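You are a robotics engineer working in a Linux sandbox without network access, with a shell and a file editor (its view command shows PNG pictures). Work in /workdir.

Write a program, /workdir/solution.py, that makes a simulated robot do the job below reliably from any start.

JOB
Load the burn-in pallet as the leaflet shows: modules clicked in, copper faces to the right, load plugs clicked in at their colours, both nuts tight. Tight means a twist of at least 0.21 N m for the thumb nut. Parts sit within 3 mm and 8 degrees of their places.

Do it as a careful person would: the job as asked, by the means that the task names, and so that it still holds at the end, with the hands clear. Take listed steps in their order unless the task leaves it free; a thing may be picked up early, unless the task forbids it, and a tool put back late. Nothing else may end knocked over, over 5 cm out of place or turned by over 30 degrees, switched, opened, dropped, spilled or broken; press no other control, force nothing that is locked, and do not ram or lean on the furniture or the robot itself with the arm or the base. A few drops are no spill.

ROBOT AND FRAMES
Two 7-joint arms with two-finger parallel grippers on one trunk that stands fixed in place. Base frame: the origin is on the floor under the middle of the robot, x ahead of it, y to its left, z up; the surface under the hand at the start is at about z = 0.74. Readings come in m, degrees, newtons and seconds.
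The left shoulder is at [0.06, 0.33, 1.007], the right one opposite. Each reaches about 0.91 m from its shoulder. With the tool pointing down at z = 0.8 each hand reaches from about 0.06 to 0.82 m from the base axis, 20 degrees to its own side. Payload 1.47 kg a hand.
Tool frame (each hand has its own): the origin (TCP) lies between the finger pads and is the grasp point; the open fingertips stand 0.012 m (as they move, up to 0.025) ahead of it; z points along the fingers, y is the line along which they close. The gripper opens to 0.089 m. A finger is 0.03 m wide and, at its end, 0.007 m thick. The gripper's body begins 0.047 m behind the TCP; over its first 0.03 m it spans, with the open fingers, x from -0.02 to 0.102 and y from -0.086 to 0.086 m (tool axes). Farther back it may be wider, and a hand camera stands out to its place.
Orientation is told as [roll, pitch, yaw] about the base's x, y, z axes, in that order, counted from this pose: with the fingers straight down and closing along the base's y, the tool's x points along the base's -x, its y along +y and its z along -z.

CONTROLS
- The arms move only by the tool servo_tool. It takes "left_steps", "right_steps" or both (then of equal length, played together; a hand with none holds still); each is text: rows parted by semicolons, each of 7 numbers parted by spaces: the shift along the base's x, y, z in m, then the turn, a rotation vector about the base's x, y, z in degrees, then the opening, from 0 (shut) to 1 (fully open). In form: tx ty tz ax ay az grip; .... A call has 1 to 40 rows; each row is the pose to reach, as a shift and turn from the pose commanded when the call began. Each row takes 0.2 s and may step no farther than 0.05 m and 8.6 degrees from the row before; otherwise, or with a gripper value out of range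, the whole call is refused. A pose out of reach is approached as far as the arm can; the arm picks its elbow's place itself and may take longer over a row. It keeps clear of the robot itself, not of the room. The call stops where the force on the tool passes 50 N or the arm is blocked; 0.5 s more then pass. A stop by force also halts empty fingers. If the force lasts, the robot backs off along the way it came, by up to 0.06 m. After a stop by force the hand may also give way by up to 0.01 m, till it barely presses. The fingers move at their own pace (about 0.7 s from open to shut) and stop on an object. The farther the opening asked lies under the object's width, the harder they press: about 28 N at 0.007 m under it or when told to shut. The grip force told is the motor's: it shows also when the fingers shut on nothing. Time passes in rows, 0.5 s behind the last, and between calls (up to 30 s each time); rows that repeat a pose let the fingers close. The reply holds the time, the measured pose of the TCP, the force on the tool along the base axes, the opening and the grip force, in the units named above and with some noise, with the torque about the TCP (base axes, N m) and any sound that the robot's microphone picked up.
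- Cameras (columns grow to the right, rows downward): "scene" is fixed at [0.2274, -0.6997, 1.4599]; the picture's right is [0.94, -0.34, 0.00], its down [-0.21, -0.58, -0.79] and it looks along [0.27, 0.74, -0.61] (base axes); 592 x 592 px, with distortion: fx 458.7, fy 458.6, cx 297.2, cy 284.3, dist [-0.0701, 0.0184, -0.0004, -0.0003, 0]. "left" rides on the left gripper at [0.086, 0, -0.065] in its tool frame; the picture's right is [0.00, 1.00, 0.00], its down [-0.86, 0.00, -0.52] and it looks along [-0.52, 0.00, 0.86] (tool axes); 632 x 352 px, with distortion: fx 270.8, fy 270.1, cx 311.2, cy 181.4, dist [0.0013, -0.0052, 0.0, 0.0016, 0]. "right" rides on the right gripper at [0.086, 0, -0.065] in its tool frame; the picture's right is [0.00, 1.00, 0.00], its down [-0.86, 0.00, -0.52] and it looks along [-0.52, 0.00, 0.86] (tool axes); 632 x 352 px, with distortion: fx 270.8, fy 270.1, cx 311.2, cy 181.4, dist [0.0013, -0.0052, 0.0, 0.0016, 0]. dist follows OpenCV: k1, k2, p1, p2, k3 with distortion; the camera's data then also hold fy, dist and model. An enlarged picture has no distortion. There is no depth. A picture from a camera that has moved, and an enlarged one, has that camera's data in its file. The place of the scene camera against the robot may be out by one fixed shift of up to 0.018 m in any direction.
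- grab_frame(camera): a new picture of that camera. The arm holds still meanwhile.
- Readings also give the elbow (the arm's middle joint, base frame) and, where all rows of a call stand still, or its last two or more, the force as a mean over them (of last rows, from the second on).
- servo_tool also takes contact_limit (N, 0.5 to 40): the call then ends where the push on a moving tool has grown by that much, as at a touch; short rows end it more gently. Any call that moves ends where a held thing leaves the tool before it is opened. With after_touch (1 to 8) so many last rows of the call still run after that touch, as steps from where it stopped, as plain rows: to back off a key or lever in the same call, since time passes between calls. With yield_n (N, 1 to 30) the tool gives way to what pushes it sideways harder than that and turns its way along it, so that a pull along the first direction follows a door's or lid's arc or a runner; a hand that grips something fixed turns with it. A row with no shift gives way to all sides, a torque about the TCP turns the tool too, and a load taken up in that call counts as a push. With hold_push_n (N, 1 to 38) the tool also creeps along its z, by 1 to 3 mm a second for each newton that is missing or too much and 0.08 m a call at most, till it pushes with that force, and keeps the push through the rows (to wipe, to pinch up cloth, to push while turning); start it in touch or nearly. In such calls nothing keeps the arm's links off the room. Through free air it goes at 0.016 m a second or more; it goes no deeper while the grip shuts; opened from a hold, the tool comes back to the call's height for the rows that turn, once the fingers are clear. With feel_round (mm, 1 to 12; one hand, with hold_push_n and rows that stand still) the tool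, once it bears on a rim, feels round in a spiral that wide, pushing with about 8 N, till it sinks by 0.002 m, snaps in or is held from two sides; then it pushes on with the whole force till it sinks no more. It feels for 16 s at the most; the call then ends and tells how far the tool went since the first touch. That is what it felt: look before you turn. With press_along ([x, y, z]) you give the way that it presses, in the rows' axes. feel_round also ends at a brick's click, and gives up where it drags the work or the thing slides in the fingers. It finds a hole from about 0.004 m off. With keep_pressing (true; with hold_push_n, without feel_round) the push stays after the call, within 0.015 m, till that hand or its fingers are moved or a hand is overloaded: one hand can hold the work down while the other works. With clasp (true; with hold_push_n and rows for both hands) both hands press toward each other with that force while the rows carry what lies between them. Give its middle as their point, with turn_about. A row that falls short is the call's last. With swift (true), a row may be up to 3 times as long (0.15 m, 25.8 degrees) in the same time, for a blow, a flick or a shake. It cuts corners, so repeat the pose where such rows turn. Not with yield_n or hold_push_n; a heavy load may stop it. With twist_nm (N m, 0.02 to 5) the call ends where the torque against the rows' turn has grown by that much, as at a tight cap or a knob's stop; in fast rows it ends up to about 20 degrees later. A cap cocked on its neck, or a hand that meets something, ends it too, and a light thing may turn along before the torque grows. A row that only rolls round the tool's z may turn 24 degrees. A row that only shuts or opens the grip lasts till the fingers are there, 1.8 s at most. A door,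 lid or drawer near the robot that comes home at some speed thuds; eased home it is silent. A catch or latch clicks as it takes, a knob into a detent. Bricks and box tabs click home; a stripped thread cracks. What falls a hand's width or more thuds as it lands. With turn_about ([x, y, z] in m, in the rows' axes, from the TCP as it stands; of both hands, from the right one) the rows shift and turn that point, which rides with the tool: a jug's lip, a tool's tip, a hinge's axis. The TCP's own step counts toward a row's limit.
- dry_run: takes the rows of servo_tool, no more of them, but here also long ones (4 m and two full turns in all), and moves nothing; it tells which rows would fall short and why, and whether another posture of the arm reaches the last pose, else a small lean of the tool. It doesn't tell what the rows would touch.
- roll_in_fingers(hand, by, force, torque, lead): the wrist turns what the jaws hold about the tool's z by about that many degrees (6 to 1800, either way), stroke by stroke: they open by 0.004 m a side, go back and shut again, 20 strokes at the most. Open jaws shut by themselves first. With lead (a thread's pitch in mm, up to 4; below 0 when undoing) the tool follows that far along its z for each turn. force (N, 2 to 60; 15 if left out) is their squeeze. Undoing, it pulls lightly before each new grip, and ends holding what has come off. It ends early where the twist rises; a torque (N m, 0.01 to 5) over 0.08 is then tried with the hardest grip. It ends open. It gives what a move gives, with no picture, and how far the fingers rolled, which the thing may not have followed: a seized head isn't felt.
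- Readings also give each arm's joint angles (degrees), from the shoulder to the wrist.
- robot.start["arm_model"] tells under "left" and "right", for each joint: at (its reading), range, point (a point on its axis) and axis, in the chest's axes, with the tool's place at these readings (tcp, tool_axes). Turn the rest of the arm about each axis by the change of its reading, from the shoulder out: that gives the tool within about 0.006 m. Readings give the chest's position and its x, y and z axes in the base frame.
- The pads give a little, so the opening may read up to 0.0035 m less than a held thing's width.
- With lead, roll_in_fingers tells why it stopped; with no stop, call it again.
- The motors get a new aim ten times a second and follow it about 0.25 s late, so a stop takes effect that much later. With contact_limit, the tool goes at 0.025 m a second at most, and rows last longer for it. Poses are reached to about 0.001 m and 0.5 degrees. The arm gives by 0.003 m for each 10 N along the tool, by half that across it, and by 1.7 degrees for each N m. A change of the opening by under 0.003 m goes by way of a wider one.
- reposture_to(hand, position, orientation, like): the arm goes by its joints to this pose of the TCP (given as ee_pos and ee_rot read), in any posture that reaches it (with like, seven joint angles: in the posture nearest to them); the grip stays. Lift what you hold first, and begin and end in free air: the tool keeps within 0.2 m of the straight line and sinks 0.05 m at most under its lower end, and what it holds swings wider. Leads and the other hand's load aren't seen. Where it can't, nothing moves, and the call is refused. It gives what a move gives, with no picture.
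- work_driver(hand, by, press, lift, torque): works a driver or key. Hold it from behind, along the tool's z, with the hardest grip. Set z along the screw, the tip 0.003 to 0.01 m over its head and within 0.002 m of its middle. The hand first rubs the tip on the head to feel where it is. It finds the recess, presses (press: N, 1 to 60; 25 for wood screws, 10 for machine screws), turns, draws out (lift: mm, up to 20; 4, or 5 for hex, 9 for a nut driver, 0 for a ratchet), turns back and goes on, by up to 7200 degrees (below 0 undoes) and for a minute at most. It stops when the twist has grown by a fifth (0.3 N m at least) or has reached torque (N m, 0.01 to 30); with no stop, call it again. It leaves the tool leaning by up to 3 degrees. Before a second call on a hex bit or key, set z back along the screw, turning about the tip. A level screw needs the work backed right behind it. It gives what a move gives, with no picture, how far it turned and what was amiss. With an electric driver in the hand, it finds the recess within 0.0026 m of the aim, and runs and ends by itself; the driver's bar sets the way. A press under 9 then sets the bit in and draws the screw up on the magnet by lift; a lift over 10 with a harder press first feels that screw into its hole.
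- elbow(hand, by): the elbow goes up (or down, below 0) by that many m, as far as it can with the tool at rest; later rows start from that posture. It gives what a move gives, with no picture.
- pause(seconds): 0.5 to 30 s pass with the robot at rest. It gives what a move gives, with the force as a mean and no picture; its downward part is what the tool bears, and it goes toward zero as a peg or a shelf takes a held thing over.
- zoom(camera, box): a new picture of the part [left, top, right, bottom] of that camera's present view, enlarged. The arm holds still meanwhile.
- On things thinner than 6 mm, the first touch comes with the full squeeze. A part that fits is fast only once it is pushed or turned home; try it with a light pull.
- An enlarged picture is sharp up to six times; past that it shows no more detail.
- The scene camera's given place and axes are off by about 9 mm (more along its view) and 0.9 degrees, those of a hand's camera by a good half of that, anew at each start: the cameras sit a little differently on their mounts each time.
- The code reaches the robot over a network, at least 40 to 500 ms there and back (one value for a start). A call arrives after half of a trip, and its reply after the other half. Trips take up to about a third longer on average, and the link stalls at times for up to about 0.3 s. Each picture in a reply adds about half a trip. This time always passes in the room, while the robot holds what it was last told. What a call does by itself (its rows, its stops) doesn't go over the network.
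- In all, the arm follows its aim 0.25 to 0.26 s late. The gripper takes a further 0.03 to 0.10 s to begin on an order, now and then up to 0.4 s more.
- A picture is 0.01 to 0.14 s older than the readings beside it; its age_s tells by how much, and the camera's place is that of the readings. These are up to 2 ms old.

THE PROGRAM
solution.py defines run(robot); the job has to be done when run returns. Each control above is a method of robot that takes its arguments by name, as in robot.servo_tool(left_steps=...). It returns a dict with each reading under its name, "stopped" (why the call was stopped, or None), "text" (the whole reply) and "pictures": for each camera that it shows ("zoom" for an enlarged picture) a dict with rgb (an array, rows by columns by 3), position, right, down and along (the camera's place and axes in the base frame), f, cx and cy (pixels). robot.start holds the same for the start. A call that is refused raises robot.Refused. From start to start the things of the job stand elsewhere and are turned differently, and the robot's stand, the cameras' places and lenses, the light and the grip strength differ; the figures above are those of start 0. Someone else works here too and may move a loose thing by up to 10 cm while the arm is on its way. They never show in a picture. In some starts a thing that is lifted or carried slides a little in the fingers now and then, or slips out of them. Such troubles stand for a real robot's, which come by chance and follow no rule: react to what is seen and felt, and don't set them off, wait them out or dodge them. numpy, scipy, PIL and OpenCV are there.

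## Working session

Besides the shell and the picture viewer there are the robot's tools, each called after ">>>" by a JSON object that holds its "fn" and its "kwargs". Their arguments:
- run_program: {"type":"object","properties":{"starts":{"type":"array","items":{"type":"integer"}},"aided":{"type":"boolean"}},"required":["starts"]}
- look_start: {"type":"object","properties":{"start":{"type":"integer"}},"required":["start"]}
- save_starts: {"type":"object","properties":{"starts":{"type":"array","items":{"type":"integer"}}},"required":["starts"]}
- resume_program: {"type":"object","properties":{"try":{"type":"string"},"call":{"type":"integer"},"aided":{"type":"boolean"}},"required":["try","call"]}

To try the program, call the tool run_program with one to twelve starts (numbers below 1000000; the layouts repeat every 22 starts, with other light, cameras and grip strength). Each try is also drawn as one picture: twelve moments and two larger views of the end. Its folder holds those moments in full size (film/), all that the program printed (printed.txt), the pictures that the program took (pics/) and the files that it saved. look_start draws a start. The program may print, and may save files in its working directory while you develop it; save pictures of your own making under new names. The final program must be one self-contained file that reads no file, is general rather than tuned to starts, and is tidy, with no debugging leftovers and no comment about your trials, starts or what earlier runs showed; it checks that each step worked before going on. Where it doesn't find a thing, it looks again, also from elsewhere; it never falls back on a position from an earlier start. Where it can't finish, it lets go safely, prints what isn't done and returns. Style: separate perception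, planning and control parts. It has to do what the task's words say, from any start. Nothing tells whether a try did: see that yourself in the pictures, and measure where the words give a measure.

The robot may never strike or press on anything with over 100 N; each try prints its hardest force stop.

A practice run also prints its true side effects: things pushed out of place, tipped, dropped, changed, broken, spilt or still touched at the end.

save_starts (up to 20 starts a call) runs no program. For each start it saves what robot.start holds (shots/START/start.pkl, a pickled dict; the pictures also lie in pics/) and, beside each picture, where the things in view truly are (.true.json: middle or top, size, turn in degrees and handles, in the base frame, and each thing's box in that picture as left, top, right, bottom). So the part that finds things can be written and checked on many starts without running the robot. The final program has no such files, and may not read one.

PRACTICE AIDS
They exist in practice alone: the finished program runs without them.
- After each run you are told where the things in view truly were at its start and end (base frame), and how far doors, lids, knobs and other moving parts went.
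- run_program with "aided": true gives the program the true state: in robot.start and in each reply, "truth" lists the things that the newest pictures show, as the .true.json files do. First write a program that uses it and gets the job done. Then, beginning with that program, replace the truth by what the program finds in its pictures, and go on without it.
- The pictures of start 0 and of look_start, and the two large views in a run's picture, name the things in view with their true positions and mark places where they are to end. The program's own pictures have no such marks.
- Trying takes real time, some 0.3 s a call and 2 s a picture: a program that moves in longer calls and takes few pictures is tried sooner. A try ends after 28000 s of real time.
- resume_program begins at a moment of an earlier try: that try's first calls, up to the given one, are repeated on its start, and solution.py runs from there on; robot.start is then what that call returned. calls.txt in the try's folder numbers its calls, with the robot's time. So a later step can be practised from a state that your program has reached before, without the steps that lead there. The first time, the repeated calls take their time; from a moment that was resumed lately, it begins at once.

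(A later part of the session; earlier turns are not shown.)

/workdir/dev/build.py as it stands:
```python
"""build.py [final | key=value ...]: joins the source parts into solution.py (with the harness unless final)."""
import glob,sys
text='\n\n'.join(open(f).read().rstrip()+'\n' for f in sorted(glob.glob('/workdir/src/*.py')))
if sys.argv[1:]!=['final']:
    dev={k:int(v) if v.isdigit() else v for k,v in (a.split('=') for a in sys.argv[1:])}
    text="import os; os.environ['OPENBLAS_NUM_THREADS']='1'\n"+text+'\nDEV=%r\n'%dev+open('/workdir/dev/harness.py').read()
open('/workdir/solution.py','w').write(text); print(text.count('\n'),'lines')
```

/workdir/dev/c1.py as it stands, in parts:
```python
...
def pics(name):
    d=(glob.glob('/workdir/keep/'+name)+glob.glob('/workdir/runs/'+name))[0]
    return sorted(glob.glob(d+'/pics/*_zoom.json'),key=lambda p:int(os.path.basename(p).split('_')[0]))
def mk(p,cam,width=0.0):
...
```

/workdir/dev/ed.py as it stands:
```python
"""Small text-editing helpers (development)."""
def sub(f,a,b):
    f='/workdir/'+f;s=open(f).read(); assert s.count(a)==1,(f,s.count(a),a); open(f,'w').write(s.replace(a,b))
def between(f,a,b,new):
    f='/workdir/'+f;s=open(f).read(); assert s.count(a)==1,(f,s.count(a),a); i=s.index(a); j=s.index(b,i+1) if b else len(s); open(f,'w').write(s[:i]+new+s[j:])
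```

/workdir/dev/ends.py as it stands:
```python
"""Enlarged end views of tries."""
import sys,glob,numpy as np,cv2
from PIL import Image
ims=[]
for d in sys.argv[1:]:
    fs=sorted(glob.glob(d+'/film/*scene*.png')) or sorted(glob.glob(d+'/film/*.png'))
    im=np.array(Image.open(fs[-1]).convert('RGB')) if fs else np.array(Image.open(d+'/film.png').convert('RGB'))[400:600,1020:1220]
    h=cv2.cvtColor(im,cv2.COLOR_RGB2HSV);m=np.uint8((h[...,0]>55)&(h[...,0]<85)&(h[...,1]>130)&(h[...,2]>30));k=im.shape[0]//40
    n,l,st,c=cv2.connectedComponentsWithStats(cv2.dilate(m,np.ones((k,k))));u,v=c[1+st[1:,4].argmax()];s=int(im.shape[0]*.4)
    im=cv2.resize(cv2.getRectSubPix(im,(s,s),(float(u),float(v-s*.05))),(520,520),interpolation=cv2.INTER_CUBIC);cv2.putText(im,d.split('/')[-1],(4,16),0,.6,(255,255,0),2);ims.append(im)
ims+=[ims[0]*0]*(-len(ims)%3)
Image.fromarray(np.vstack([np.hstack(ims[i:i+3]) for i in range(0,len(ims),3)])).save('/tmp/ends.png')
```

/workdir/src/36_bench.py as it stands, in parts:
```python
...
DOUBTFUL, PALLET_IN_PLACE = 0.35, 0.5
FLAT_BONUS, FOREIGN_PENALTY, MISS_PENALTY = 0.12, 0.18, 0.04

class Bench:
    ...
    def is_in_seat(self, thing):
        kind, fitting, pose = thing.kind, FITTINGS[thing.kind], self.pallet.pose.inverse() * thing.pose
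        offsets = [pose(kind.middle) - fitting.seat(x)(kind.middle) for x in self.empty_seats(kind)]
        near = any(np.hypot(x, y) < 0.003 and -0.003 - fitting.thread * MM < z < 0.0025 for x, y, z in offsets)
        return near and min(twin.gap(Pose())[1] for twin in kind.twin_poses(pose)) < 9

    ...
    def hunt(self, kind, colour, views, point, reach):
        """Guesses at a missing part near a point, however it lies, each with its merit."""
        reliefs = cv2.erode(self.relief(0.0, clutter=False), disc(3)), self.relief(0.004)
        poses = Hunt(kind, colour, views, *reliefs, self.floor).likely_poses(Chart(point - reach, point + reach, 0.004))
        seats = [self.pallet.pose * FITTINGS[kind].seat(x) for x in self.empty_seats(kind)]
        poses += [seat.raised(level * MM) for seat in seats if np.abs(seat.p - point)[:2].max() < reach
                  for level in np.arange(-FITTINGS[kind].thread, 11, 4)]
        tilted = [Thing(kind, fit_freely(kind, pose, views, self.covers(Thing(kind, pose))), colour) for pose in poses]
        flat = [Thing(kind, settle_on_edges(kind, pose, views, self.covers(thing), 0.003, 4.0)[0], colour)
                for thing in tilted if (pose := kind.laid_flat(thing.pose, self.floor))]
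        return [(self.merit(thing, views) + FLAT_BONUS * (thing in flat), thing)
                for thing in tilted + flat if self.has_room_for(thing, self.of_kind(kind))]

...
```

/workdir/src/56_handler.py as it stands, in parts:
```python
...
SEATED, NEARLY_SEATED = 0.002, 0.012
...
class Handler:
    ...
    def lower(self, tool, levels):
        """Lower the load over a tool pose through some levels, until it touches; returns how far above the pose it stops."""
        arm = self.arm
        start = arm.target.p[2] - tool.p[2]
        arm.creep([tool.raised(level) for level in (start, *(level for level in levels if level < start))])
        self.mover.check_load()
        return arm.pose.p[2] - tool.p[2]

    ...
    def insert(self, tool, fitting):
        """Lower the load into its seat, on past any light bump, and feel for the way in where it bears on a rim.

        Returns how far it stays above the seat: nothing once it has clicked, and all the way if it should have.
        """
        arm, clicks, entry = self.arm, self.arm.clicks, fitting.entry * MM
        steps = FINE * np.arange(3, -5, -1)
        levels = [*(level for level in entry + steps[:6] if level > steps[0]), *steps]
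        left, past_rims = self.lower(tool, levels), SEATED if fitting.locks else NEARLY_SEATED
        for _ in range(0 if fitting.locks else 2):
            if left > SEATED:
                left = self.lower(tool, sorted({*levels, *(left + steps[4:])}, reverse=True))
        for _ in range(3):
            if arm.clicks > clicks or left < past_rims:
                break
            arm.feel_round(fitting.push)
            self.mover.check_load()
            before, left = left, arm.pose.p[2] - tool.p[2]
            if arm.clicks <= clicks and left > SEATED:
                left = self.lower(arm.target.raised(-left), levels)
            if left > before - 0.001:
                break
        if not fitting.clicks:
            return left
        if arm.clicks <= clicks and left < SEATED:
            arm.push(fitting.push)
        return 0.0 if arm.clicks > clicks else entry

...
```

```bash
cd /workdir && cat src/50_arm.py src/23_fittings.py
```

```text
# =============================================================================
# Control: one arm
# =============================================================================

FULL_OPENING = 0.089
FAST, STEADY, FINE = 0.047, 0.008, 0.002
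ROW_TURN, CALL_ROWS, CALL_TURN = 8.2, 40, 160.0
TREMOR_BY_STEP = ((FINE, STEADY, FAST), (0.0005, 0.0009, 0.0024))
STIFFNESS, LIGHT_TOUCH = 1400.0, 3.0
WHOLE_PICTURE = [0, 0, 632, 352]


class Arm:
    """Moves one hand through absolute poses and keeps its latest readings.

    Rows count from the commanded pose, which the robot does not tell. It is tracked as the aim, with
    a doubt (m) that says how much the readings, which tremble with each move, may correct it.
    """

    def __init__(self, robot, hand):
        self.robot, self.hand, self.camera = robot, hand, Camera()
        self.reply, self.offsets, self.clicks = robot.start, [], 0
        self.aim, self.doubt, self.is_adrift, self.opening = self.reading, 0.001, False, FULL_OPENING

    def _read(self, name):
        return self.reply[f"{self.hand}_{name}"]

    @property
    def reading(self):
        turned = Rotation.from_euler("xyz", self._read("ee_rot"), degrees=True).as_matrix()
        return Pose(self._read("ee_pos"), turned @ TOOL_DOWN)

    @property
    def offset(self):
        """What to add to the arm's readings so that they agree with its camera's places."""
        return self.camera.shift + (np.median(self.offsets[-25:], axis=0) if self.offsets else 0.0)

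    @property
    def pose(self):
        return self.reading.shifted(self.offset)

    @property
    def target(self):
        """The pose that the arm was last told to hold."""
        return self.aim.shifted(self.offset)

    @property
    def joints(self):
        return np.array(self._read("joint angles"))

    @property
    def is_twisted(self):
        """Whether the wrist has folded over the wrong way, so that it cannot follow the usual paths."""
        return self.joints[5] < best_postures(self.hand, [self.pose])[0][0, 5] - 70

    @property
    def width(self):
        return self._read("gripper_width")

    @property
    def force(self):
        return np.array(self.reply.get(f"{self.hand}_mean force") or self._read("force"))

    @property
    def stopped(self):
        return self.reply["stopped"] or ""

    def _note(self, reply):
        """Keep a reply, and count the catches that were heard to take, less those heard to let go."""
        self.reply, heard = reply, str(reply.get("heard", ""))
        self.clicks += heard.count("snap") + heard.count("click") - heard.count("pop")

    def _servo(self, poses, **options):
        grip = np.clip(self.opening / FULL_OPENING, 0.0, 1.0)
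        rows = [(*(pose.p - self.aim.p), *rotation_vector(pose.R @ self.aim.R.T), grip) for pose in poses]
        text = "; ".join(" ".join(f"{value:.5f}" for value in row) for row in rows)
        self._note(self.robot.servo_tool(**{f"{self.hand}_steps": text}, **options))

    def _track(self, path):
        """Update the aim after a call along a path; True if the hand got to its end."""
        distance, angle = path[-1].gap(self.reading)
        if "on the row's line" in self.stopped:
            self.aim, self.doubt = nearest_on(path, self.reading.p), np.hypot(self.doubt, 0.0005)
            return False
        if self.stopped or distance > 0.012 + 2 * self.doubt or angle > 3.0:
            self.aim, self.doubt = self.reading, 0.004
            return False
        steps = [max(shift, 0.004 * degrees) for shift, degrees in map(Pose.gap, path, path[1:])]
        tremor = np.interp(max([step for step in steps if step > 1e-4][-3:], default=FAST), *TREMOR_BY_STEP)
        trust = self.doubt ** 2 / (self.doubt ** 2 + tremor ** 2 + (np.linalg.norm(self.force) / STIFFNESS) ** 2 / 2)
        self.aim, self.doubt = path[-1].toward(self.reading, trust), np.hypot(self.doubt * np.sqrt(1 - trust), 0.0001)
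        return True

    def follow(self, path, step=FAST, **options):
        """Move through the poses of a path; True if the hand arrived."""
        rows = [pose.shifted(-self.offset) for pose in path]
        while rows:
            rows = evenly_spaced([self.aim, *rows], step, ROW_TURN)
            call = list(itertools.takewhile(lambda pose: self.aim.gap(pose)[1] < CALL_TURN, rows[:CALL_ROWS]))
            rows = rows[len(call):]
            self._servo(call, **options)
            if not self._track([self.aim, *call]):
                return False
        return True

    def creep(self, path, force=LIGHT_TOUCH):
        """Move slowly through the poses of a path; False if something was met on the way."""
        return self.follow(path, 0.005, contact_limit=force)

    def jump(self, pose):
        """Go to a pose by the joints, into the easiest posture; False if the robot finds no way in several searches."""
        aim = pose.shifted(-self.offset)
        angles = Rotation.from_matrix(aim.R @ TOOL_DOWN).as_euler("xyz", degrees=True)
        for _ in range(5):
            try:
                self._note(self.robot.reposture_to(hand=self.hand, position=aim.p.tolist(), orientation=angles.tolist(),
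                                                   like=best_postures(self.hand, [pose])[0][0].tolist()))
            except self.robot.Refused:
                continue
            self.doubt = 0.0002
            return self._track([aim, aim])
        return False

    def set_fingers(self, opening):
        self.opening = opening
        self._servo([self.aim] * 2)

    def feel_round(self, force):
        """Feel for the way down past a rim, push on with a force, then ease off."""
        self._servo([self.aim] * 3, hold_push_n=force, press_along=[0, 0, -1], feel_round=4)
        if "the measured one" in self.stopped:
            self.aim, self.doubt = self.reading, 0.0007
        else:
            self.aim, self.doubt = Pose(self.reading.p - (self.force + self._read("force")) / 2 / STIFFNESS, self.aim.R), 0.0015
            self.follow([Pose(self.pose.p, self.aim.R)], STEADY)
            self.is_adrift = True

    def take_bearings(self, pose):
        """Learn the aim anew by a short move to a pose, if feeling round has left it adrift."""
        if self.is_adrift:
            self.doubt, self.is_adrift = 0.005, False
            self.follow([pose, pose], STEADY)

    def push(self, force):
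        """Push down a short way, until a force is met."""
        self.creep([self.target.raised(-FINE * k) for k in range(1, 9)], force)

    def bear_down(self):
        """Change any pull on the load into a light push, so that opening the fingers does not lift it."""
        self.follow([self.target.raised(min(self.force[2] - 1.5, 0.0) / STIFFNESS)], FINE / 2)

    def roll(self, degrees, torque):
        """Turn a nut along its thread; returns how far the fingers rolled, and whether they met the torque."""
        self._note(self.robot.roll_in_fingers(hand=self.hand, by=degrees, force=15, torque=torque,
                                              lead=float(np.sign(degrees)) * THREAD_PITCH))
        self.aim, self.doubt, self.opening = self.reading, 0.001, self.width
        return abs(float(self.reply.get("fingers rolled", 0.0))), "torque asked for" in self.stopped

    def twist(self, torque):
        """Turn clockwise with the hardest grip until it is met, then wind up; True once the hand holds a torque at rest."""
        self.set_fingers(0.0)
        self._servo([self.aim.turned(turn(Z_AXIS, -degrees)) for degrees in range(1, 21)], twist_nm=torque)
        for _ in range(10):
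            if self._read("ft_torque")[2] < torque:
                self._servo([self.aim.turned(turn(Z_AXIS, -0.25))] * 2)
        self.aim, self.doubt = self.reading, 0.001
        return self._read("ft_torque")[2] >= torque

    def look(self):
        view = View(self.robot.zoom(camera=self.hand, box=WHOLE_PICTURE)["pictures"]["zoom"], self.camera, self.width)
        self.offsets.append(view.tool.p - self.camera.shift - self.reading.p)
        return view


@dataclass(frozen=True)
class Fitting:
    """How a kind of part goes in: its seats (mm, on the pallet), the way from the first touch to the
    seat (mm), the most that the tool may be tilted, the push (N), whether it clicks, and how far it is
    then screwed down (mm)."""
    xs: tuple
    y: float
    z: float
    entry: float
    tilt: float
    push: float
    clicks: bool = False
    thread: float = 0.0

    @property
    def locks(self):
        return self.clicks or self.thread > 0

    def seat(self, x):
        return Pose(np.array([x, self.y, self.z]) * MM)


FITTINGS = {
    MODULE: Fitting(SLOT_X, ROW_Y, 18, entry=16, tilt=30, push=20, clicks=True),
    SINK: Fitting(SLOT_X, ROW_Y, 26, entry=34, tilt=30, push=8),
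    PLUG: Fitting(SLOT_X, SOCKET_Y, 30, entry=14, tilt=66, push=12, clicks=True),
    SLEEVE: Fitting(STUD_X, ROW_Y, 14, entry=92, tilt=30, push=8),
    BAR: Fitting((0,), ROW_Y, 80, entry=26, tilt=12, push=8),
    NUT: Fitting(STUD_X, ROW_Y, 100.3, entry=6, tilt=0, push=6, thread=8.3),
}
THREAD_PITCH = 1.25
```

```bash
cd /workdir && python3 - <<'EOF'
import sys
sys.path.insert(0,'dev')
from ed import *
sub('src/36_bench.py','FLAT_BONUS, FOREIGN_PENALTY','REST_BONUS, FOREIGN_PENALTY')
sub('src/36_bench.py','FLAT_BONUS * (thing in flat)','REST_BONUS * (thing in flat or self.is_in_seat(thing))')
sub('src/56_handler.py','''        for _ in range(0 if fitting.locks else 2):
            if left > SEATED:
                left = self.lower(tool, sorted({*levels, *(left + steps[4:])}, reverse=True))
''','')
sub('src/56_handler.py','Lower the load into its seat, on past any light bump, and feel','Lower the load into its seat, and feel')
EOF
python3 dev/build.py final && rm -rf old/src_040 && cp -r src old/src_040 && cp solution.py /tmp/final_040.py && python3 -c "import ast;ast.parse(open('solution.py').read())" && (python3 -m pyflakes solution.py 2>&1 | head) ; wc -l solution.py
```

```text
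3038 lines
python3.13: No module named pyflakes
3038 solution.py
```

>>> {"fn": "run_program", "kwargs": {"starts": [22017,22018,22020,22021,22003,22036]}}

```text
start 22017: the program ran to its end; ended at 1589 s after 525 calls; force stops 0; side effects: none; picture: runs/040_start22017/film.png
truly, at the start (base frame, m): burn-in pallet middle [0.591, 0.101, 0.793], turned -89.0 degrees; locking bar middle [0.74, 0.094, 0.746], turned -81.0 degrees; heat sink middle [0.421, -0.066, 0.767], turned -8.0 degrees; heat sink middle [0.519, -0.376, 0.767], turned -170.0 degrees; heat sink middle [0.536, -0.218, 0.767], turned 2.0 degrees; heat sink middle [0.451, -0.225, 0.767], turned 44.0 degrees; heat sink middle [0.408, 0.159, 0.767], turned -93.0 degrees; long sleeve middle [0.838, 0.361, 0.773], turned -77.0 degrees; long sleeve middle [0.333, 0.16, 0.773], turned -152.0 degrees; power module middle [0.521, 0.338, 0.761], turned -107.0 degrees; power module middle [0.567, 0.422, 0.761], turned -102.0 degrees; power module middle [0.44, 0.435, 0.761], turned 115.0 degrees; power module middle [0.637, 0.306, 0.761], turned -92.0 degrees; power module middle [0.635, 0.356, 0.761], turned 92.0 degrees; white load plug middle [0.628, -0.118, 0.748], turned -129.0 degrees; yellow load plug middle [0.623, -0.267, 0.748], turned -95.0 degrees
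truly, at the end (base frame, m): burn-in pallet middle [0.59, 0.101, 0.793], turned -89.0 degrees; locking bar middle [0.616, 0.101, 0.826], turned -89.0 degrees; heat sink middle [0.613, 0.204, 0.793], turned -89.0 degrees; heat sink middle [0.617, -0.003, 0.793], turned -89.0 degrees; heat sink middle [0.614, 0.048, 0.793], turned 91.0 degrees; heat sink middle [0.615, 0.101, 0.793], turned 91.0 degrees; heat sink middle [0.614, 0.153, 0.793], turned -89.0 degrees; long sleeve middle [0.617, -0.049, 0.787], turned -29.0 degrees; long sleeve middle [0.612, 0.251, 0.787], turned -141.0 degrees; power module middle [0.617, -0.003, 0.779], turned -89.0 degrees; power module middle [0.616, 0.049, 0.779], turned -89.0 degrees; power module middle [0.613, 0.205, 0.779], turned -89.0 degrees; power module middle [0.615, 0.101, 0.779], turned -89.0 degrees; power module middle [0.614, 0.153, 0.779], turned -89.0 degrees; white load plug middle [0.53, 0.204, 0.777], turned 91.0 degrees; yellow load plug middle [0.531, 0.152, 0.777], turned 91.0 degrees
Trouble: the heat sink is not in its seat.
Trouble: the sleeve slipped out of the fingers.
Trouble: the locking bar is not in its seat.
The pallet is loaded.

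start 22018: the program ran to its end; ended at 1474 s after 478 calls; force stops 0; side effects: none; picture: runs/040_start22018/film.png
truly, at the start (base frame, m): burn-in pallet middle [0.565, 0.142, 0.793], turned -92.0 degrees; locking bar middle [0.73, 0.184, 0.746], turned -99.0 degrees; heat sink middle [0.435, -0.294, 0.767], turned 127.0 degrees; heat sink middle [0.427, 0.13, 0.767], turned -162.0 degrees; heat sink middle [0.486, -0.208, 0.767], turned -73.0 degrees; heat sink middle [0.468, -0.107, 0.767], turned -119.0 degrees; heat sink middle [0.679, -0.286, 0.767], turned 165.0 degrees; long sleeve middle [0.365, 0.277, 0.773], turned 170.0 degrees; long sleeve middle [0.739, 0.544, 0.773], turned -11.0 degrees; power module middle [0.511, 0.452, 0.761], turned 10.0 degrees; power module middle [0.314, 0.349, 0.761], turned -39.0 degrees; power module middle [0.495, 0.607, 0.761], turned 53.0 degrees; power module middle [0.589, 0.375, 0.761], turned -91.0 degrees; power module middle [0.607, 0.459, 0.761], turned -115.0 degrees; white load plug middle [0.648, -0.15, 0.748], turned -77.0 degrees; yellow load plug middle [0.698, -0.153, 0.768], turned 0.0 degrees
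truly, at the end (base frame, m): burn-in pallet middle [0.565, 0.142, 0.793], turned -92.0 degrees; locking bar middle [0.59, 0.142, 0.826], turned -92.0 degrees; heat sink middle [0.586, 0.037, 0.793], turned -92.0 degrees; heat sink middle [0.592, 0.193, 0.793], turned 88.0 degrees; heat sink middle [0.59, 0.14, 0.793], turned -92.0 degrees; heat sink middle [0.594, 0.245, 0.793], turned -93.0 degrees; heat sink middle [0.588, 0.089, 0.793], turned -92.0 degrees; long sleeve middle [0.583, -0.009, 0.787], turned 167.0 degrees; long sleeve middle [0.595, 0.291, 0.787], turned -100.0 degrees; power module middle [0.59, 0.141, 0.779], turned -92.0 degrees; power module middle [0.593, 0.244, 0.779], turned -92.0 degrees; power module middle [0.591, 0.192, 0.779], turned -92.0 degrees; power module middle [0.586, 0.036, 0.779], turned -92.0 degrees; power module middle [0.588, 0.089, 0.779], turned -92.0 degrees; white load plug middle [0.51, 0.248, 0.777], turned -92.0 degrees; yellow load plug middle [0.509, 0.196, 0.777], turned 88.0 degrees
Trouble: the heat sink is not in its seat.
Trouble: the blue load plug slipped out of the fingers.
The pallet is loaded.

start 22020: the program ran to its end; ended at 1828 s after 627 calls; force stops 0; side effects: none; picture: runs/040_start22020/film.png
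truly, at the start (base frame, m): burn-in pallet middle [0.504, -0.02, 0.793], turned 178.0 degrees; locking bar middle [0.738, -0.023, 0.746], turned -95.0 degrees; heat sink middle [0.574, -0.302, 0.767], turned 36.0 degrees; heat sink middle [0.872, -0.362, 0.767], turned 3.0 degrees; heat sink middle [0.467, -0.236, 0.767], turned -143.0 degrees; heat sink middle [0.396, -0.336, 0.767], turned 123.0 degrees; heat sink middle [0.567, -0.176, 0.767], turned 169.0 degrees; long sleeve middle [0.833, 0.274, 0.773], turned 50.0 degrees; long sleeve middle [0.887, 0.295, 0.773], turned -151.0 degrees; power module middle [0.465, 0.17, 0.761], turned -114.0 degrees; power module middle [0.51, 0.271, 0.761], turned -127.0 degrees; power module middle [0.56, 0.418, 0.761], turned 29.0 degrees; power module middle [0.586, 0.175, 0.761], turned 170.0 degrees; power module middle [0.65, 0.343, 0.761], turned -135.0 degrees; white load plug middle [0.745, -0.301, 0.748], turned 176.0 degrees; yellow load plug middle [0.644, -0.301, 0.748], turned -127.0 degrees
truly, at the end (base frame, m): burn-in pallet middle [0.504, -0.02, 0.793], turned 178.0 degrees; locking bar middle [0.504, -0.046, 0.826], turned 178.0 degrees; heat sink middle [0.399, -0.042, 0.793], turned -2.0 degrees; heat sink middle [0.607, -0.049, 0.793], turned -2.0 degrees; heat sink middle [0.503, -0.046, 0.793], turned 178.0 degrees; heat sink middle [0.555, -0.048, 0.793], turned 178.0 degrees; heat sink middle [0.451, -0.044, 0.793], turned 178.0 degrees; long sleeve middle [0.352, -0.04, 0.787], turned 17.0 degrees; long sleeve middle [0.653, -0.05, 0.787], turned 134.0 degrees; power module middle [0.399, -0.042, 0.779], turned 178.0 degrees; power module middle [0.555, -0.047, 0.779], turned 178.0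 degrees; power module middle [0.607, -0.049, 0.779], turned 178.0 degrees; power module middle [0.503, -0.045, 0.779], turned 179.0 degrees; power module middle [0.451, -0.044, 0.779], turned 178.0 degrees; white load plug middle [0.609, 0.034, 0.777], turned -2.0 degrees; yellow load plug middle [0.557, 0.036, 0.777], turned -2.0 degrees
Trouble: the power module slipped out of the fingers.
Trouble: the power module is not where it was.
Trouble: the heat sink is not where it was.
Trouble: the heat sink is not in its seat.
Trouble: the sleeve is not in its seat.
Trouble: the locking bar is not in its seat.
Trouble: the thumb nut slipped out of the fingers.
The pallet is loaded.

start 22021: the program ran to its end; ended at 1444 s after 516 calls; force stops 0; side effects: none; picture: runs/040_start22021/film.png
truly, at the start (base frame, m): burn-in pallet middle [0.618, 0.089, 0.793], turned -87.0 degrees; locking bar middle [0.777, 0.066, 0.746], turned -91.0 degrees; heat sink middle [0.518, -0.28, 0.767], turned -58.0 degrees; heat sink middle [0.905, -0.206, 0.767], turned -83.0 degrees; heat sink middle [0.589, -0.165, 0.767], turned -49.0 degrees; heat sink middle [0.868, -0.273, 0.767], turned -151.0 degrees; heat sink middle [0.412, -0.08, 0.767], turned 3.0 degrees; long sleeve middle [0.558, 0.506, 0.773], turned -94.0 degrees; long sleeve middle [0.751, 0.435, 0.773], turned -87.0 degrees; power module middle [0.457, 0.221, 0.761], turned -49.0 degrees; power module middle [0.478, 0.339, 0.761], turned -102.0 degrees; power module middle [0.576, 0.421, 0.761], turned -147.0 degrees; power module middle [0.642, 0.319, 0.761], turned -86.0 degrees; power module middle [0.693, 0.392, 0.761], turned -84.0 degrees; white load plug middle [0.828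, -0.192, 0.748], turned 21.0 degrees; yellow load plug middle [0.667, -0.218, 0.748], turned 62.0 degrees
truly, at the end (base frame, m): burn-in pallet middle [0.616, 0.089, 0.793], turned -88.0 degrees; locking bar middle [0.641, 0.091, 0.826], turned -88.0 degrees; heat sink middle [0.642, 0.09, 0.793], turned 92.0 degrees; heat sink middle [0.646, -0.014, 0.793], turned -88.0 degrees; heat sink middle [0.639, 0.141, 0.793], turned -88.0 degrees; heat sink middle [0.644, 0.037, 0.793], turned -88.0 degrees; heat sink middle [0.637, 0.192, 0.793], turned -88.0 degrees; long sleeve middle [0.636, 0.239, 0.787], turned 152.0 degrees; long sleeve middle [0.647, -0.06, 0.787], turned -176.0 degrees; power module middle [0.645, -0.015, 0.779], turned -88.0 degrees; power module middle [0.639, 0.141, 0.779], turned -88.0 degrees; power module middle [0.641, 0.089, 0.779], turned -88.0 degrees; power module middle [0.637, 0.193, 0.779], turned -88.0 degrees; power module middle [0.643, 0.037, 0.779], turned -88.0 degrees; white load plug middle [0.555, 0.19, 0.777], turned 92.0 degrees; yellow load plug middle [0.557, 0.138, 0.777], turned 92.0 degrees
Trouble: the sleeve is not in its seat.
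The pallet is loaded.

start 22003: the program ran to its end; ended at 1226 s after 378 calls; force stops 0; side effects: none; picture: runs/040_start22003/film.png
truly, at the start (base frame, m): burn-in pallet middle [0.6, 0.125, 0.793], turned -93.0 degrees; locking bar middle [0.755, 0.124, 0.746], turned -88.0 degrees; heat sink middle [0.532, -0.185, 0.767], turned -100.0 degrees; heat sink middle [0.417, 0.184, 0.767], turned -89.0 degrees; heat sink middle [0.365, -0.146, 0.767], turned -64.0 degrees; heat sink middle [0.688, -0.352, 0.767], turned 158.0 degrees; heat sink middle [0.34, -0.038, 0.767], turned -130.0 degrees; long sleeve middle [0.612, 0.551, 0.773], turned -44.0 degrees; long sleeve middle [0.346, 0.431, 0.773], turned -61.0 degrees; power module middle [0.365, 0.317, 0.761], turned 69.0 degrees; power module middle [0.551, 0.358, 0.761], turned -73.0 degrees; power module middle [0.428, 0.4, 0.761], turned 98.0 degrees; power module middle [0.669, 0.374, 0.761], turned -92.0 degrees; power module middle [0.664, 0.423, 0.761], turned 88.0 degrees; white load plug middle [0.505, -0.09, 0.748], turned -160.0 degrees; yellow load plug middle [0.617, -0.174, 0.748], turned -110.0 degrees
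truly, at the end (base frame, m): burn-in pallet middle [0.599, 0.125, 0.793], turned -93.0 degrees; locking bar middle [0.625, 0.123, 0.826], turned -93.0 degrees; heat sink middle [0.622, 0.071, 0.793], turned -93.0 degrees; heat sink middle [0.624, 0.124, 0.793], turned -93.0 degrees; heat sink middle [0.63, 0.227, 0.793], turned -93.0 degrees; heat sink middle [0.619, 0.019, 0.793], turned -93.0 degrees; heat sink middle [0.627, 0.175, 0.793], turned -93.0 degrees; long sleeve middle [0.616, -0.026, 0.787], turned -151.0 degrees; long sleeve middle [0.632, 0.273, 0.787], turned 176.0 degrees; power module middle [0.63, 0.227, 0.779], turned -93.0 degrees; power module middle [0.622, 0.071, 0.779], turned -93.0 degrees; power module middle [0.627, 0.175, 0.779], turned -93.0 degrees; power module middle [0.619, 0.019, 0.779], turned -93.0 degrees; power module middle [0.624, 0.124, 0.779], turned -93.0 degrees; white load plug middle [0.547, 0.232, 0.777], turned 87.0 degrees; yellow load plug middle [0.544, 0.18, 0.777], turned 87.0 degrees
The pallet is loaded.

start 22036: the program ran to its end; ended at 1316 s after 458 calls; force stops 0; side effects: none; picture: runs/040_start22036/film.png
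truly, at the start (base frame, m): burn-in pallet middle [0.542, -0.038, 0.793], turned -91.0 degrees; locking bar middle [0.748, -0.016, 0.746], turned -91.0 degrees; heat sink middle [0.343, -0.347, 0.767], turned -65.0 degrees; heat sink middle [0.523, -0.345, 0.767], turned 112.0 degrees; heat sink middle [0.599, -0.268, 0.767], turned -28.0 degrees; heat sink middle [0.506, -0.46, 0.767], turned 103.0 degrees; heat sink middle [0.759, -0.223, 0.767], turned 82.0 degrees; long sleeve middle [0.768, 0.375, 0.773], turned -102.0 degrees; long sleeve middle [0.746, 0.329, 0.773], turned -133.0 degrees; power module middle [0.426, 0.19, 0.761], turned 128.0 degrees; power module middle [0.51, 0.39, 0.761], turned -6.0 degrees; power module middle [0.583, 0.312, 0.761], turned -86.0 degrees; power module middle [0.572, 0.198, 0.761], turned -75.0 degrees; power module middle [0.667, 0.271, 0.761], turned -91.0 degrees; white load plug middle [0.669, -0.251, 0.768], turned 5.0 degrees; yellow load plug middle [0.652, -0.428, 0.748], turned 129.0 degrees
truly, at the end (base frame, m): burn-in pallet middle [0.542, -0.038, 0.793], turned -91.0 degrees; locking bar middle [0.567, -0.038, 0.826], turned -91.0 degrees; heat sink middle [0.566, -0.09, 0.793], turned 89.0 degrees; heat sink middle [0.568, 0.014, 0.793], turned -91.0 degrees; heat sink middle [0.569, 0.066, 0.793], turned 89.0 degrees; heat sink middle [0.567, -0.039, 0.793], turned -91.0 degrees; heat sink middle [0.565, -0.142, 0.793], turned 89.0 degrees; long sleeve middle [0.569, 0.112, 0.787], turned 167.0 degrees; long sleeve middle [0.566, -0.188, 0.787], turned -179.0 degrees; power module middle [0.568, 0.066, 0.779], turned -91.0 degrees; power module middle [0.568, 0.014, 0.779], turned -91.0 degrees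; power module middle [0.567, -0.038, 0.779], turned -91.0 degrees; power module middle [0.567, -0.09, 0.779], turned -91.0 degrees; power module middle [0.566, -0.142, 0.779], turned -91.0 degrees; white load plug middle [0.485, 0.067, 0.777], turned 89.0 degrees; yellow load plug middle [0.485, 0.015, 0.777], turned 89.0 degrees
Trouble: the heat sink is not where it was.
The pallet is loaded.
```

```bash
cd /workdir && cp -al runs/040_* keep/ && python3 dev/ends.py runs/040_start* && python3 dev/lasts.py runs/040_start* && cat dev/lasts.py && ls runs/040_start22017 && tail -n 30 runs/040_start22017/calls.txt | cut -c1-260
```

```text
"""The last hand pictures of tries."""
import sys,glob,numpy as np,cv2,os
from PIL import Image
rows=[]
for d in sys.argv[1:]:
    fs=sorted(glob.glob(d+'/pics/*_zoom.png'),key=lambda p:int(os.path.basename(p).split('_')[0]))[-3:]
    im=np.hstack([np.array(Image.open(f).convert('RGB'))[:351] for f in fs]);cv2.putText(im,d.split('/')[-1],(4,16),0,.6,(255,255,0),2);rows.append(im)
Image.fromarray(np.vstack(rows)).save('/tmp/lasts.png')
calls.txt
film
film.png
pics
printed.txt
solution.py
496 1414.6 s roll_in_fingers
497 1474.0 s roll_in_fingers
498 1537.4 s roll_in_fingers
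499 1538.5 s servo_tool
500 1540.4 s servo_tool
501 1540.6 s zoom
502 1542.8 s servo_tool
503 1543.0 s zoom
504 1545.8 s servo_tool
505 1547.3 s servo_tool
506 1551.3 s servo_tool
507 1552.4 s servo_tool
508 1553.5 s servo_tool
509 1554.8 s servo_tool
510 1556.7 s servo_tool
511 1561.1 s servo_tool
512 1562.8 s reposture_to
513 1566.5 s servo_tool
514 1566.7 s zoom
515 1569.5 s servo_tool
516 1571.0 s servo_tool
517 1576.1 s servo_tool
518 1577.2 s servo_tool
519 1578.3 s servo_tool
520 1579.4 s servo_tool
521 1580.5 s servo_tool
522 1581.8 s servo_tool
523 1583.7 s servo_tool
524 1587.4 s servo_tool
525 1588.4 s reposture_to
```

View /tmp/ends.png

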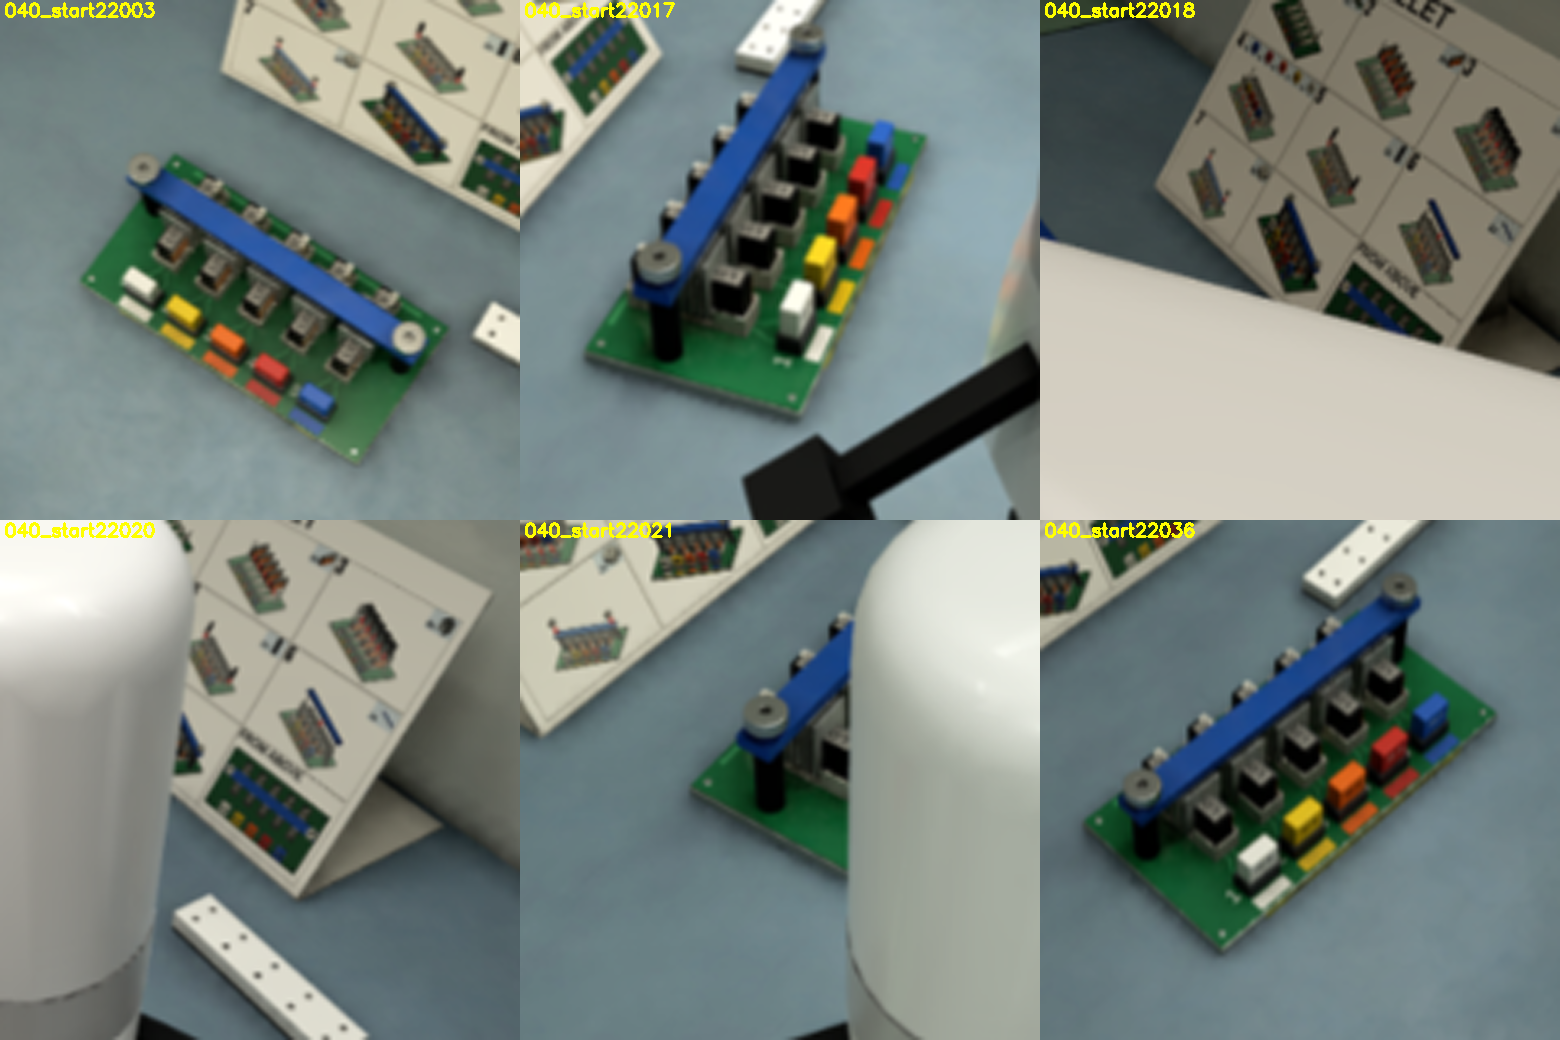

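View /tmp/lasts.png

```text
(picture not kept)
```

```bash
cd /workdir && cat src/58_job.py src/54_scout.py && cat dev/sheet2.py && ls keep/040_start22021/pics | tr '\n' ' ' | sed 's/_zoom.json//g; s/[0-9]*_zoom.png//g' | cut -c1-1500
```

```text
# =============================================================================
# Control: the job
# =============================================================================

SPARE_ATTEMPTS = 20


class Job:
    """The steps of the leaflet, in their order."""

    def __init__(self, robot):
        self.mover = Mover(robot)
        self.scout = Scout(self.mover)
        self.handler = Handler(self.mover, self.scout)
        self.doubts, self.tight = [], []

    @property
    def bench(self):
        return self.mover.bench

    @property
    def missing_clicks(self):
        """How many seated parts have been heard to come out of their catch again."""
        return len(self.bench.seated(MODULE, PLUG)) - sum(arm.clicks for arm in self.mover.arms.values())

    def do(self):
        for arm in self.mover.arms.values():
            arm.jump(PARKED[arm.hand])
        self.scout.survey()
        for kind in PARTS:
            self.load_all(kind)
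            if kind is MODULE:
                self.click_in(MODULE)
        for nut in self.bench.seated(NUT):
            self.tight += [nut] * any(self.attempt(NUT, self.handler.secure, nut) for _ in range(4))
        self.click_in(PLUG)

    def attempt(self, kind, action, *arguments):
        """Do something with a kind of part, after clearing up any mishap before it; None if there is a new one."""
        try:
            self.doubts += self.handler.free_hand()
            while self.doubts:
                point = self.doubts[-1]
                self.doubts = [other for other in self.doubts if np.linalg.norm((other - point)[:2]) > LOOK_REACH / 3]
                self.scout.refresh(point, kind)
            return action(*arguments)
        except Mishap as mishap:
            print(f"Trouble: {mishap}.")
            self.doubts.append(mishap.where)
            return None

    def load_all(self, kind):
        for _ in range(2 * PARTS[kind] + SPARE_ATTEMPTS):
            if self.attempt(kind, self.advance, kind):
                return
        raise Stuck(f"a {kind.name} cannot be brought to its seat")

    def advance(self, kind):
        """Bring a part into the next seat, or nearer to it, first any that lies on the pallet; True once all seats are filled."""
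        if not self.bench.empty_seats(kind):
            return True
        x, colour = next_seat(self.bench, kind)
        things = self.bench.loose(kind, colour)
        if not things:
            self.scout.find(kind, colour)
            return False
        things = list(filter(self.bench.is_on_pallet, things)) or things
        if plan := plan_next(self.bench, things, x):
            self.handler.run(*plan, x)
        else:
            self.handler.nudge(min(things, key=self.bench.misses_near))
        return False

    def click_in(self, kind):
        """Push the seated parts of a kind home once more, as long as a click is missing."""
        for thing in 2 * self.bench.seated(kind)[::-1]:
            if self.missing_clicks > 0:
                self.attempt(kind, self.handler.secure, thing)

    def not_done(self):
        if not self.bench:
            return ["everything"]
        left = [f"{len(self.bench.empty_seats(kind))} x {kind.name}" for kind in PARTS if self.bench.empty_seats(kind)]
        return left + ["clicking a part in"] * (self.missing_clicks > 0) + ["tightening the nuts"] * (len(self.tight) < PARTS[NUT])

    def finish(self):
        self.handler.free_hand()
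        self.mover.park()


def run(robot):
    job = Job(robot)
    for stage in (job.do, job.finish):
        try:
            stage()
        except Exception as trouble:
            print(f"Stopped: {trouble}.")
    print(f"Not done: {', '.join(job.not_done())}." if job.not_done() else "The pallet is loaded.")
# =============================================================================
# Control: looking
# =============================================================================

WORTH_A_LOOK, HUNT_CAUTION = 0.45, 0.07
LOOK_DISTANCE, LOOK_REACH, CLOSE_REACH = 0.26, 0.17, 0.04


class Scout:
    """Takes the cameras round and keeps the state of the bench true."""

    def __init__(self, mover):
        self.mover, self.variants = mover, itertools.count()

    @property
    def bench(self):
        return self.mover.bench

    def sweep(self, hand):
        arm, views = self.mover.use(hand), []
        arm.opening = 0.0
        for pose in sweep_poses(hand):
            arm.follow(swing_path(hand, arm.target, arm.joints[6], pose) + [pose, pose])
            views.append(arm.look())
        return views

    def survey(self):
        """Find the pallet, calibrate both cameras on it, and find all else."""
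        for _ in range(3):
            for arm in self.mover.arms.values():
                arm.camera = Camera()
            sweeps = {hand: self.sweep(hand) for hand in SHOULDER}
            for views in sweeps.values():
                balance_white(views)
            views = sum(sweeps.values(), [])
            pallet, close_views = self.calibrate(sweeps, guess_pallet(views, ROUGH_FLOOR))
            if pallet:
                self.mover.bench = Bench(pallet, read_labels(pallet, views + close_views))
                self.bench.map_surface(views)
                self.bench.search(views)
                self.bench.map_clutter(views)
                self.bench.map_foreign(PARTS)
                return
        raise Stuck("the pallet was not found")

    def calibrate(self, sweeps, guesses):
        """The pallet's pose and the views taken of it, once both cameras agree on it."""
        fits, views = {}, []
        for hand in reversed(sweeps):
            self.mover.use(hand)
            close = [self.mover.look_from(pose) for pose in calibration_poses(hand, guesses[0])]
            fits[hand], support = calibrate(guesses, close, sweeps[hand])
            if support < WELL_CALIBRATED:
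                return None, []
            guesses, views = [fits[hand]], views + close
        if farthest_move(PALLET, *fits.values()) > 0.005:
            return None, []
        pallet = Pose.toward(*fits.values(), 0.5)
        for hand, fit in fits.items():
            self.mover.arms[hand].camera.shift[:] = pallet.p - fit.p
        return pallet, views

    def look_round(self, point, count=3):
        """Views of a point from several sides, by the hand that holds a load or else the nearer one."""
        mover = self.mover
        if not mover.load:
            distances = {hand: np.linalg.norm(point - SHOULDER[hand]) - 0.08 * (arm is mover.arm)
                         for hand, arm in mover.arms.items()}
            mover.use(min(distances, key=distances.get)).opening = 0.0
        point = np.array([*point[:2], self.bench.floor + 0.02])
        poses = viewpoints(mover.arm.hand, point, LOOK_DISTANCE, count, next(self.variants), *mover.surroundings())
        return [mover.look_from(pose) for pose in poses]

    def refresh(self, point, kind):
        """Look again at all that lies round a point, and hunt there for the missing parts of a kind."""
        views = self.look_round(point)
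        if not self.bench.follow_pallet(views):
            self.find_pallet()
        self.bench.update(views, point[:2] - LOOK_REACH, point[:2] + LOOK_REACH)
        for colour in self.bench.lacking(kind):
            for guess in best_guesses(self.bench.hunt(kind, colour, views, point, LOOK_REACH), WORTH_A_LOOK)[:2]:
                if self.follow_up(guess, views):
                    break

    def follow_up(self, guess, views):
        """Look at a guess from more sides, and take the part in if it is there; True if it is."""
        views = self.look_round(guess.middle) + self.bench.views_of(guess.middle, views, 2)
        found = best_guesses(self.bench.hunt(guess.kind, guess.colour, views, guess.middle, CLOSE_REACH), guess.kind.sure + HUNT_CAUTION)
        if found:
            self.bench.take_in(found[0], views)
        return bool(found)

    def find_pallet(self):
        for _ in range(2):
            if self.bench.find_pallet(self.look_round(self.bench.pallet.middle)):
                return
        raise Stuck("the pallet was not found again")

    def searches(self, kind, colour):
        """Search for a part step by step: all over the bench, at the best guesses, and wherever something may hide it."""
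        views = sum((self.sweep(hand) for hand in SHOULDER), [])
        yield self.bench.update(views, *AREA)
        for guess in best_guesses(self.bench.hunt_everywhere(kind, colour, views), DOUBTFUL)[:5]:
            yield self.follow_up(guess, views)
        halves = [self.bench.pallet.pose(side * 0.085 * X_AXIS) for side in SIDES]
        for spot in halves + self.bench.unknown_spots(LOOK_REACH * 0.7):
            yield self.refresh(spot, kind)

    def find(self, kind, colour):
        """Search until one more part of a kind and colour is known; the second time with less caution."""
        lacking = self.bench.lacking(kind).count(colour)
        for _ in range(2):
            if any(self.bench.lacking(kind).count(colour) < lacking for _ in self.searches(kind, colour)):
                return
            self.bench.misses.clear()
            self.bench.map_foreign([kind])
        raise Stuck(f"the missing {Thing(kind, Pose(), colour)} was not found")

    def sight(self, thing, views):
        """Refit a thing to views; one that they do not show has to be found anew."""
        if not self.bench.confirm(thing, views, shift=0.008, degrees=8.0):
            self.bench.give_up(thing)
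            raise Mishap(f"the {thing} is not where it was", thing.middle)

    def sees(self, thing):
        """Whether a thing shows where it is believed to be, from here or else from other sides."""
        return self.bench.shows(thing, [self.mover.arm.look()]) or self.bench.shows(thing, self.look_round(thing.middle))
import sys,glob,numpy as np,cv2,os
from PIL import Image
d=sys.argv[1];a,b=int(sys.argv[2]),int(sys.argv[3]);cols=int(sys.argv[4]) if len(sys.argv)>4 else 6
fs=[f for f in sorted(glob.glob(d+'/pics/*_zoom.png'),key=lambda p:int(os.path.basename(p).split('_')[0])) if a<=int(os.path.basename(f).split('_')[0])<=b]
w=1896//cols;h=w*352//632
ims=[]
for f in fs:
    im=cv2.resize(np.array(Image.open(f).convert('RGB')),(w,h),interpolation=cv2.INTER_AREA);cv2.putText(im,os.path.basename(f).split('_')[0],(4,16),0,.6,(255,255,0),2);ims.append(im)
while len(ims)%cols: ims.append(0*ims[0])
Image.fromarray(np.vstack([np.hstack(ims[i:i+cols]) for i in range(0,len(ims),cols)])).save('/tmp/sheet.png');print(len(fs))
000_left.json 000_left.png 000_right.json 000_right.png 000_scene.json 000_scene.png 005  007  010  012  014  017  022  024  026  029  031  033  036  038  041  043  049  051  054  056  063  067  072  085  088  093  103  106  111  120  124  128  138  141  145  155  158  162  167  170  173  178  182  188  191  196  200  203  207  211  215  219  222  226  233  236  241  245  248  252  256  265  268  272  284  287  292  300  304  308  317  320  324  333  336  340  350  353  357  366  369  373  381  384  388  395  399  402  405  410  413  416  419  424  426  428  431  435  438  442  445  452  455  460  463  466  474  479  482  486  495  498  501  510  513  516  520  529  532  535  544  546  560  
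```

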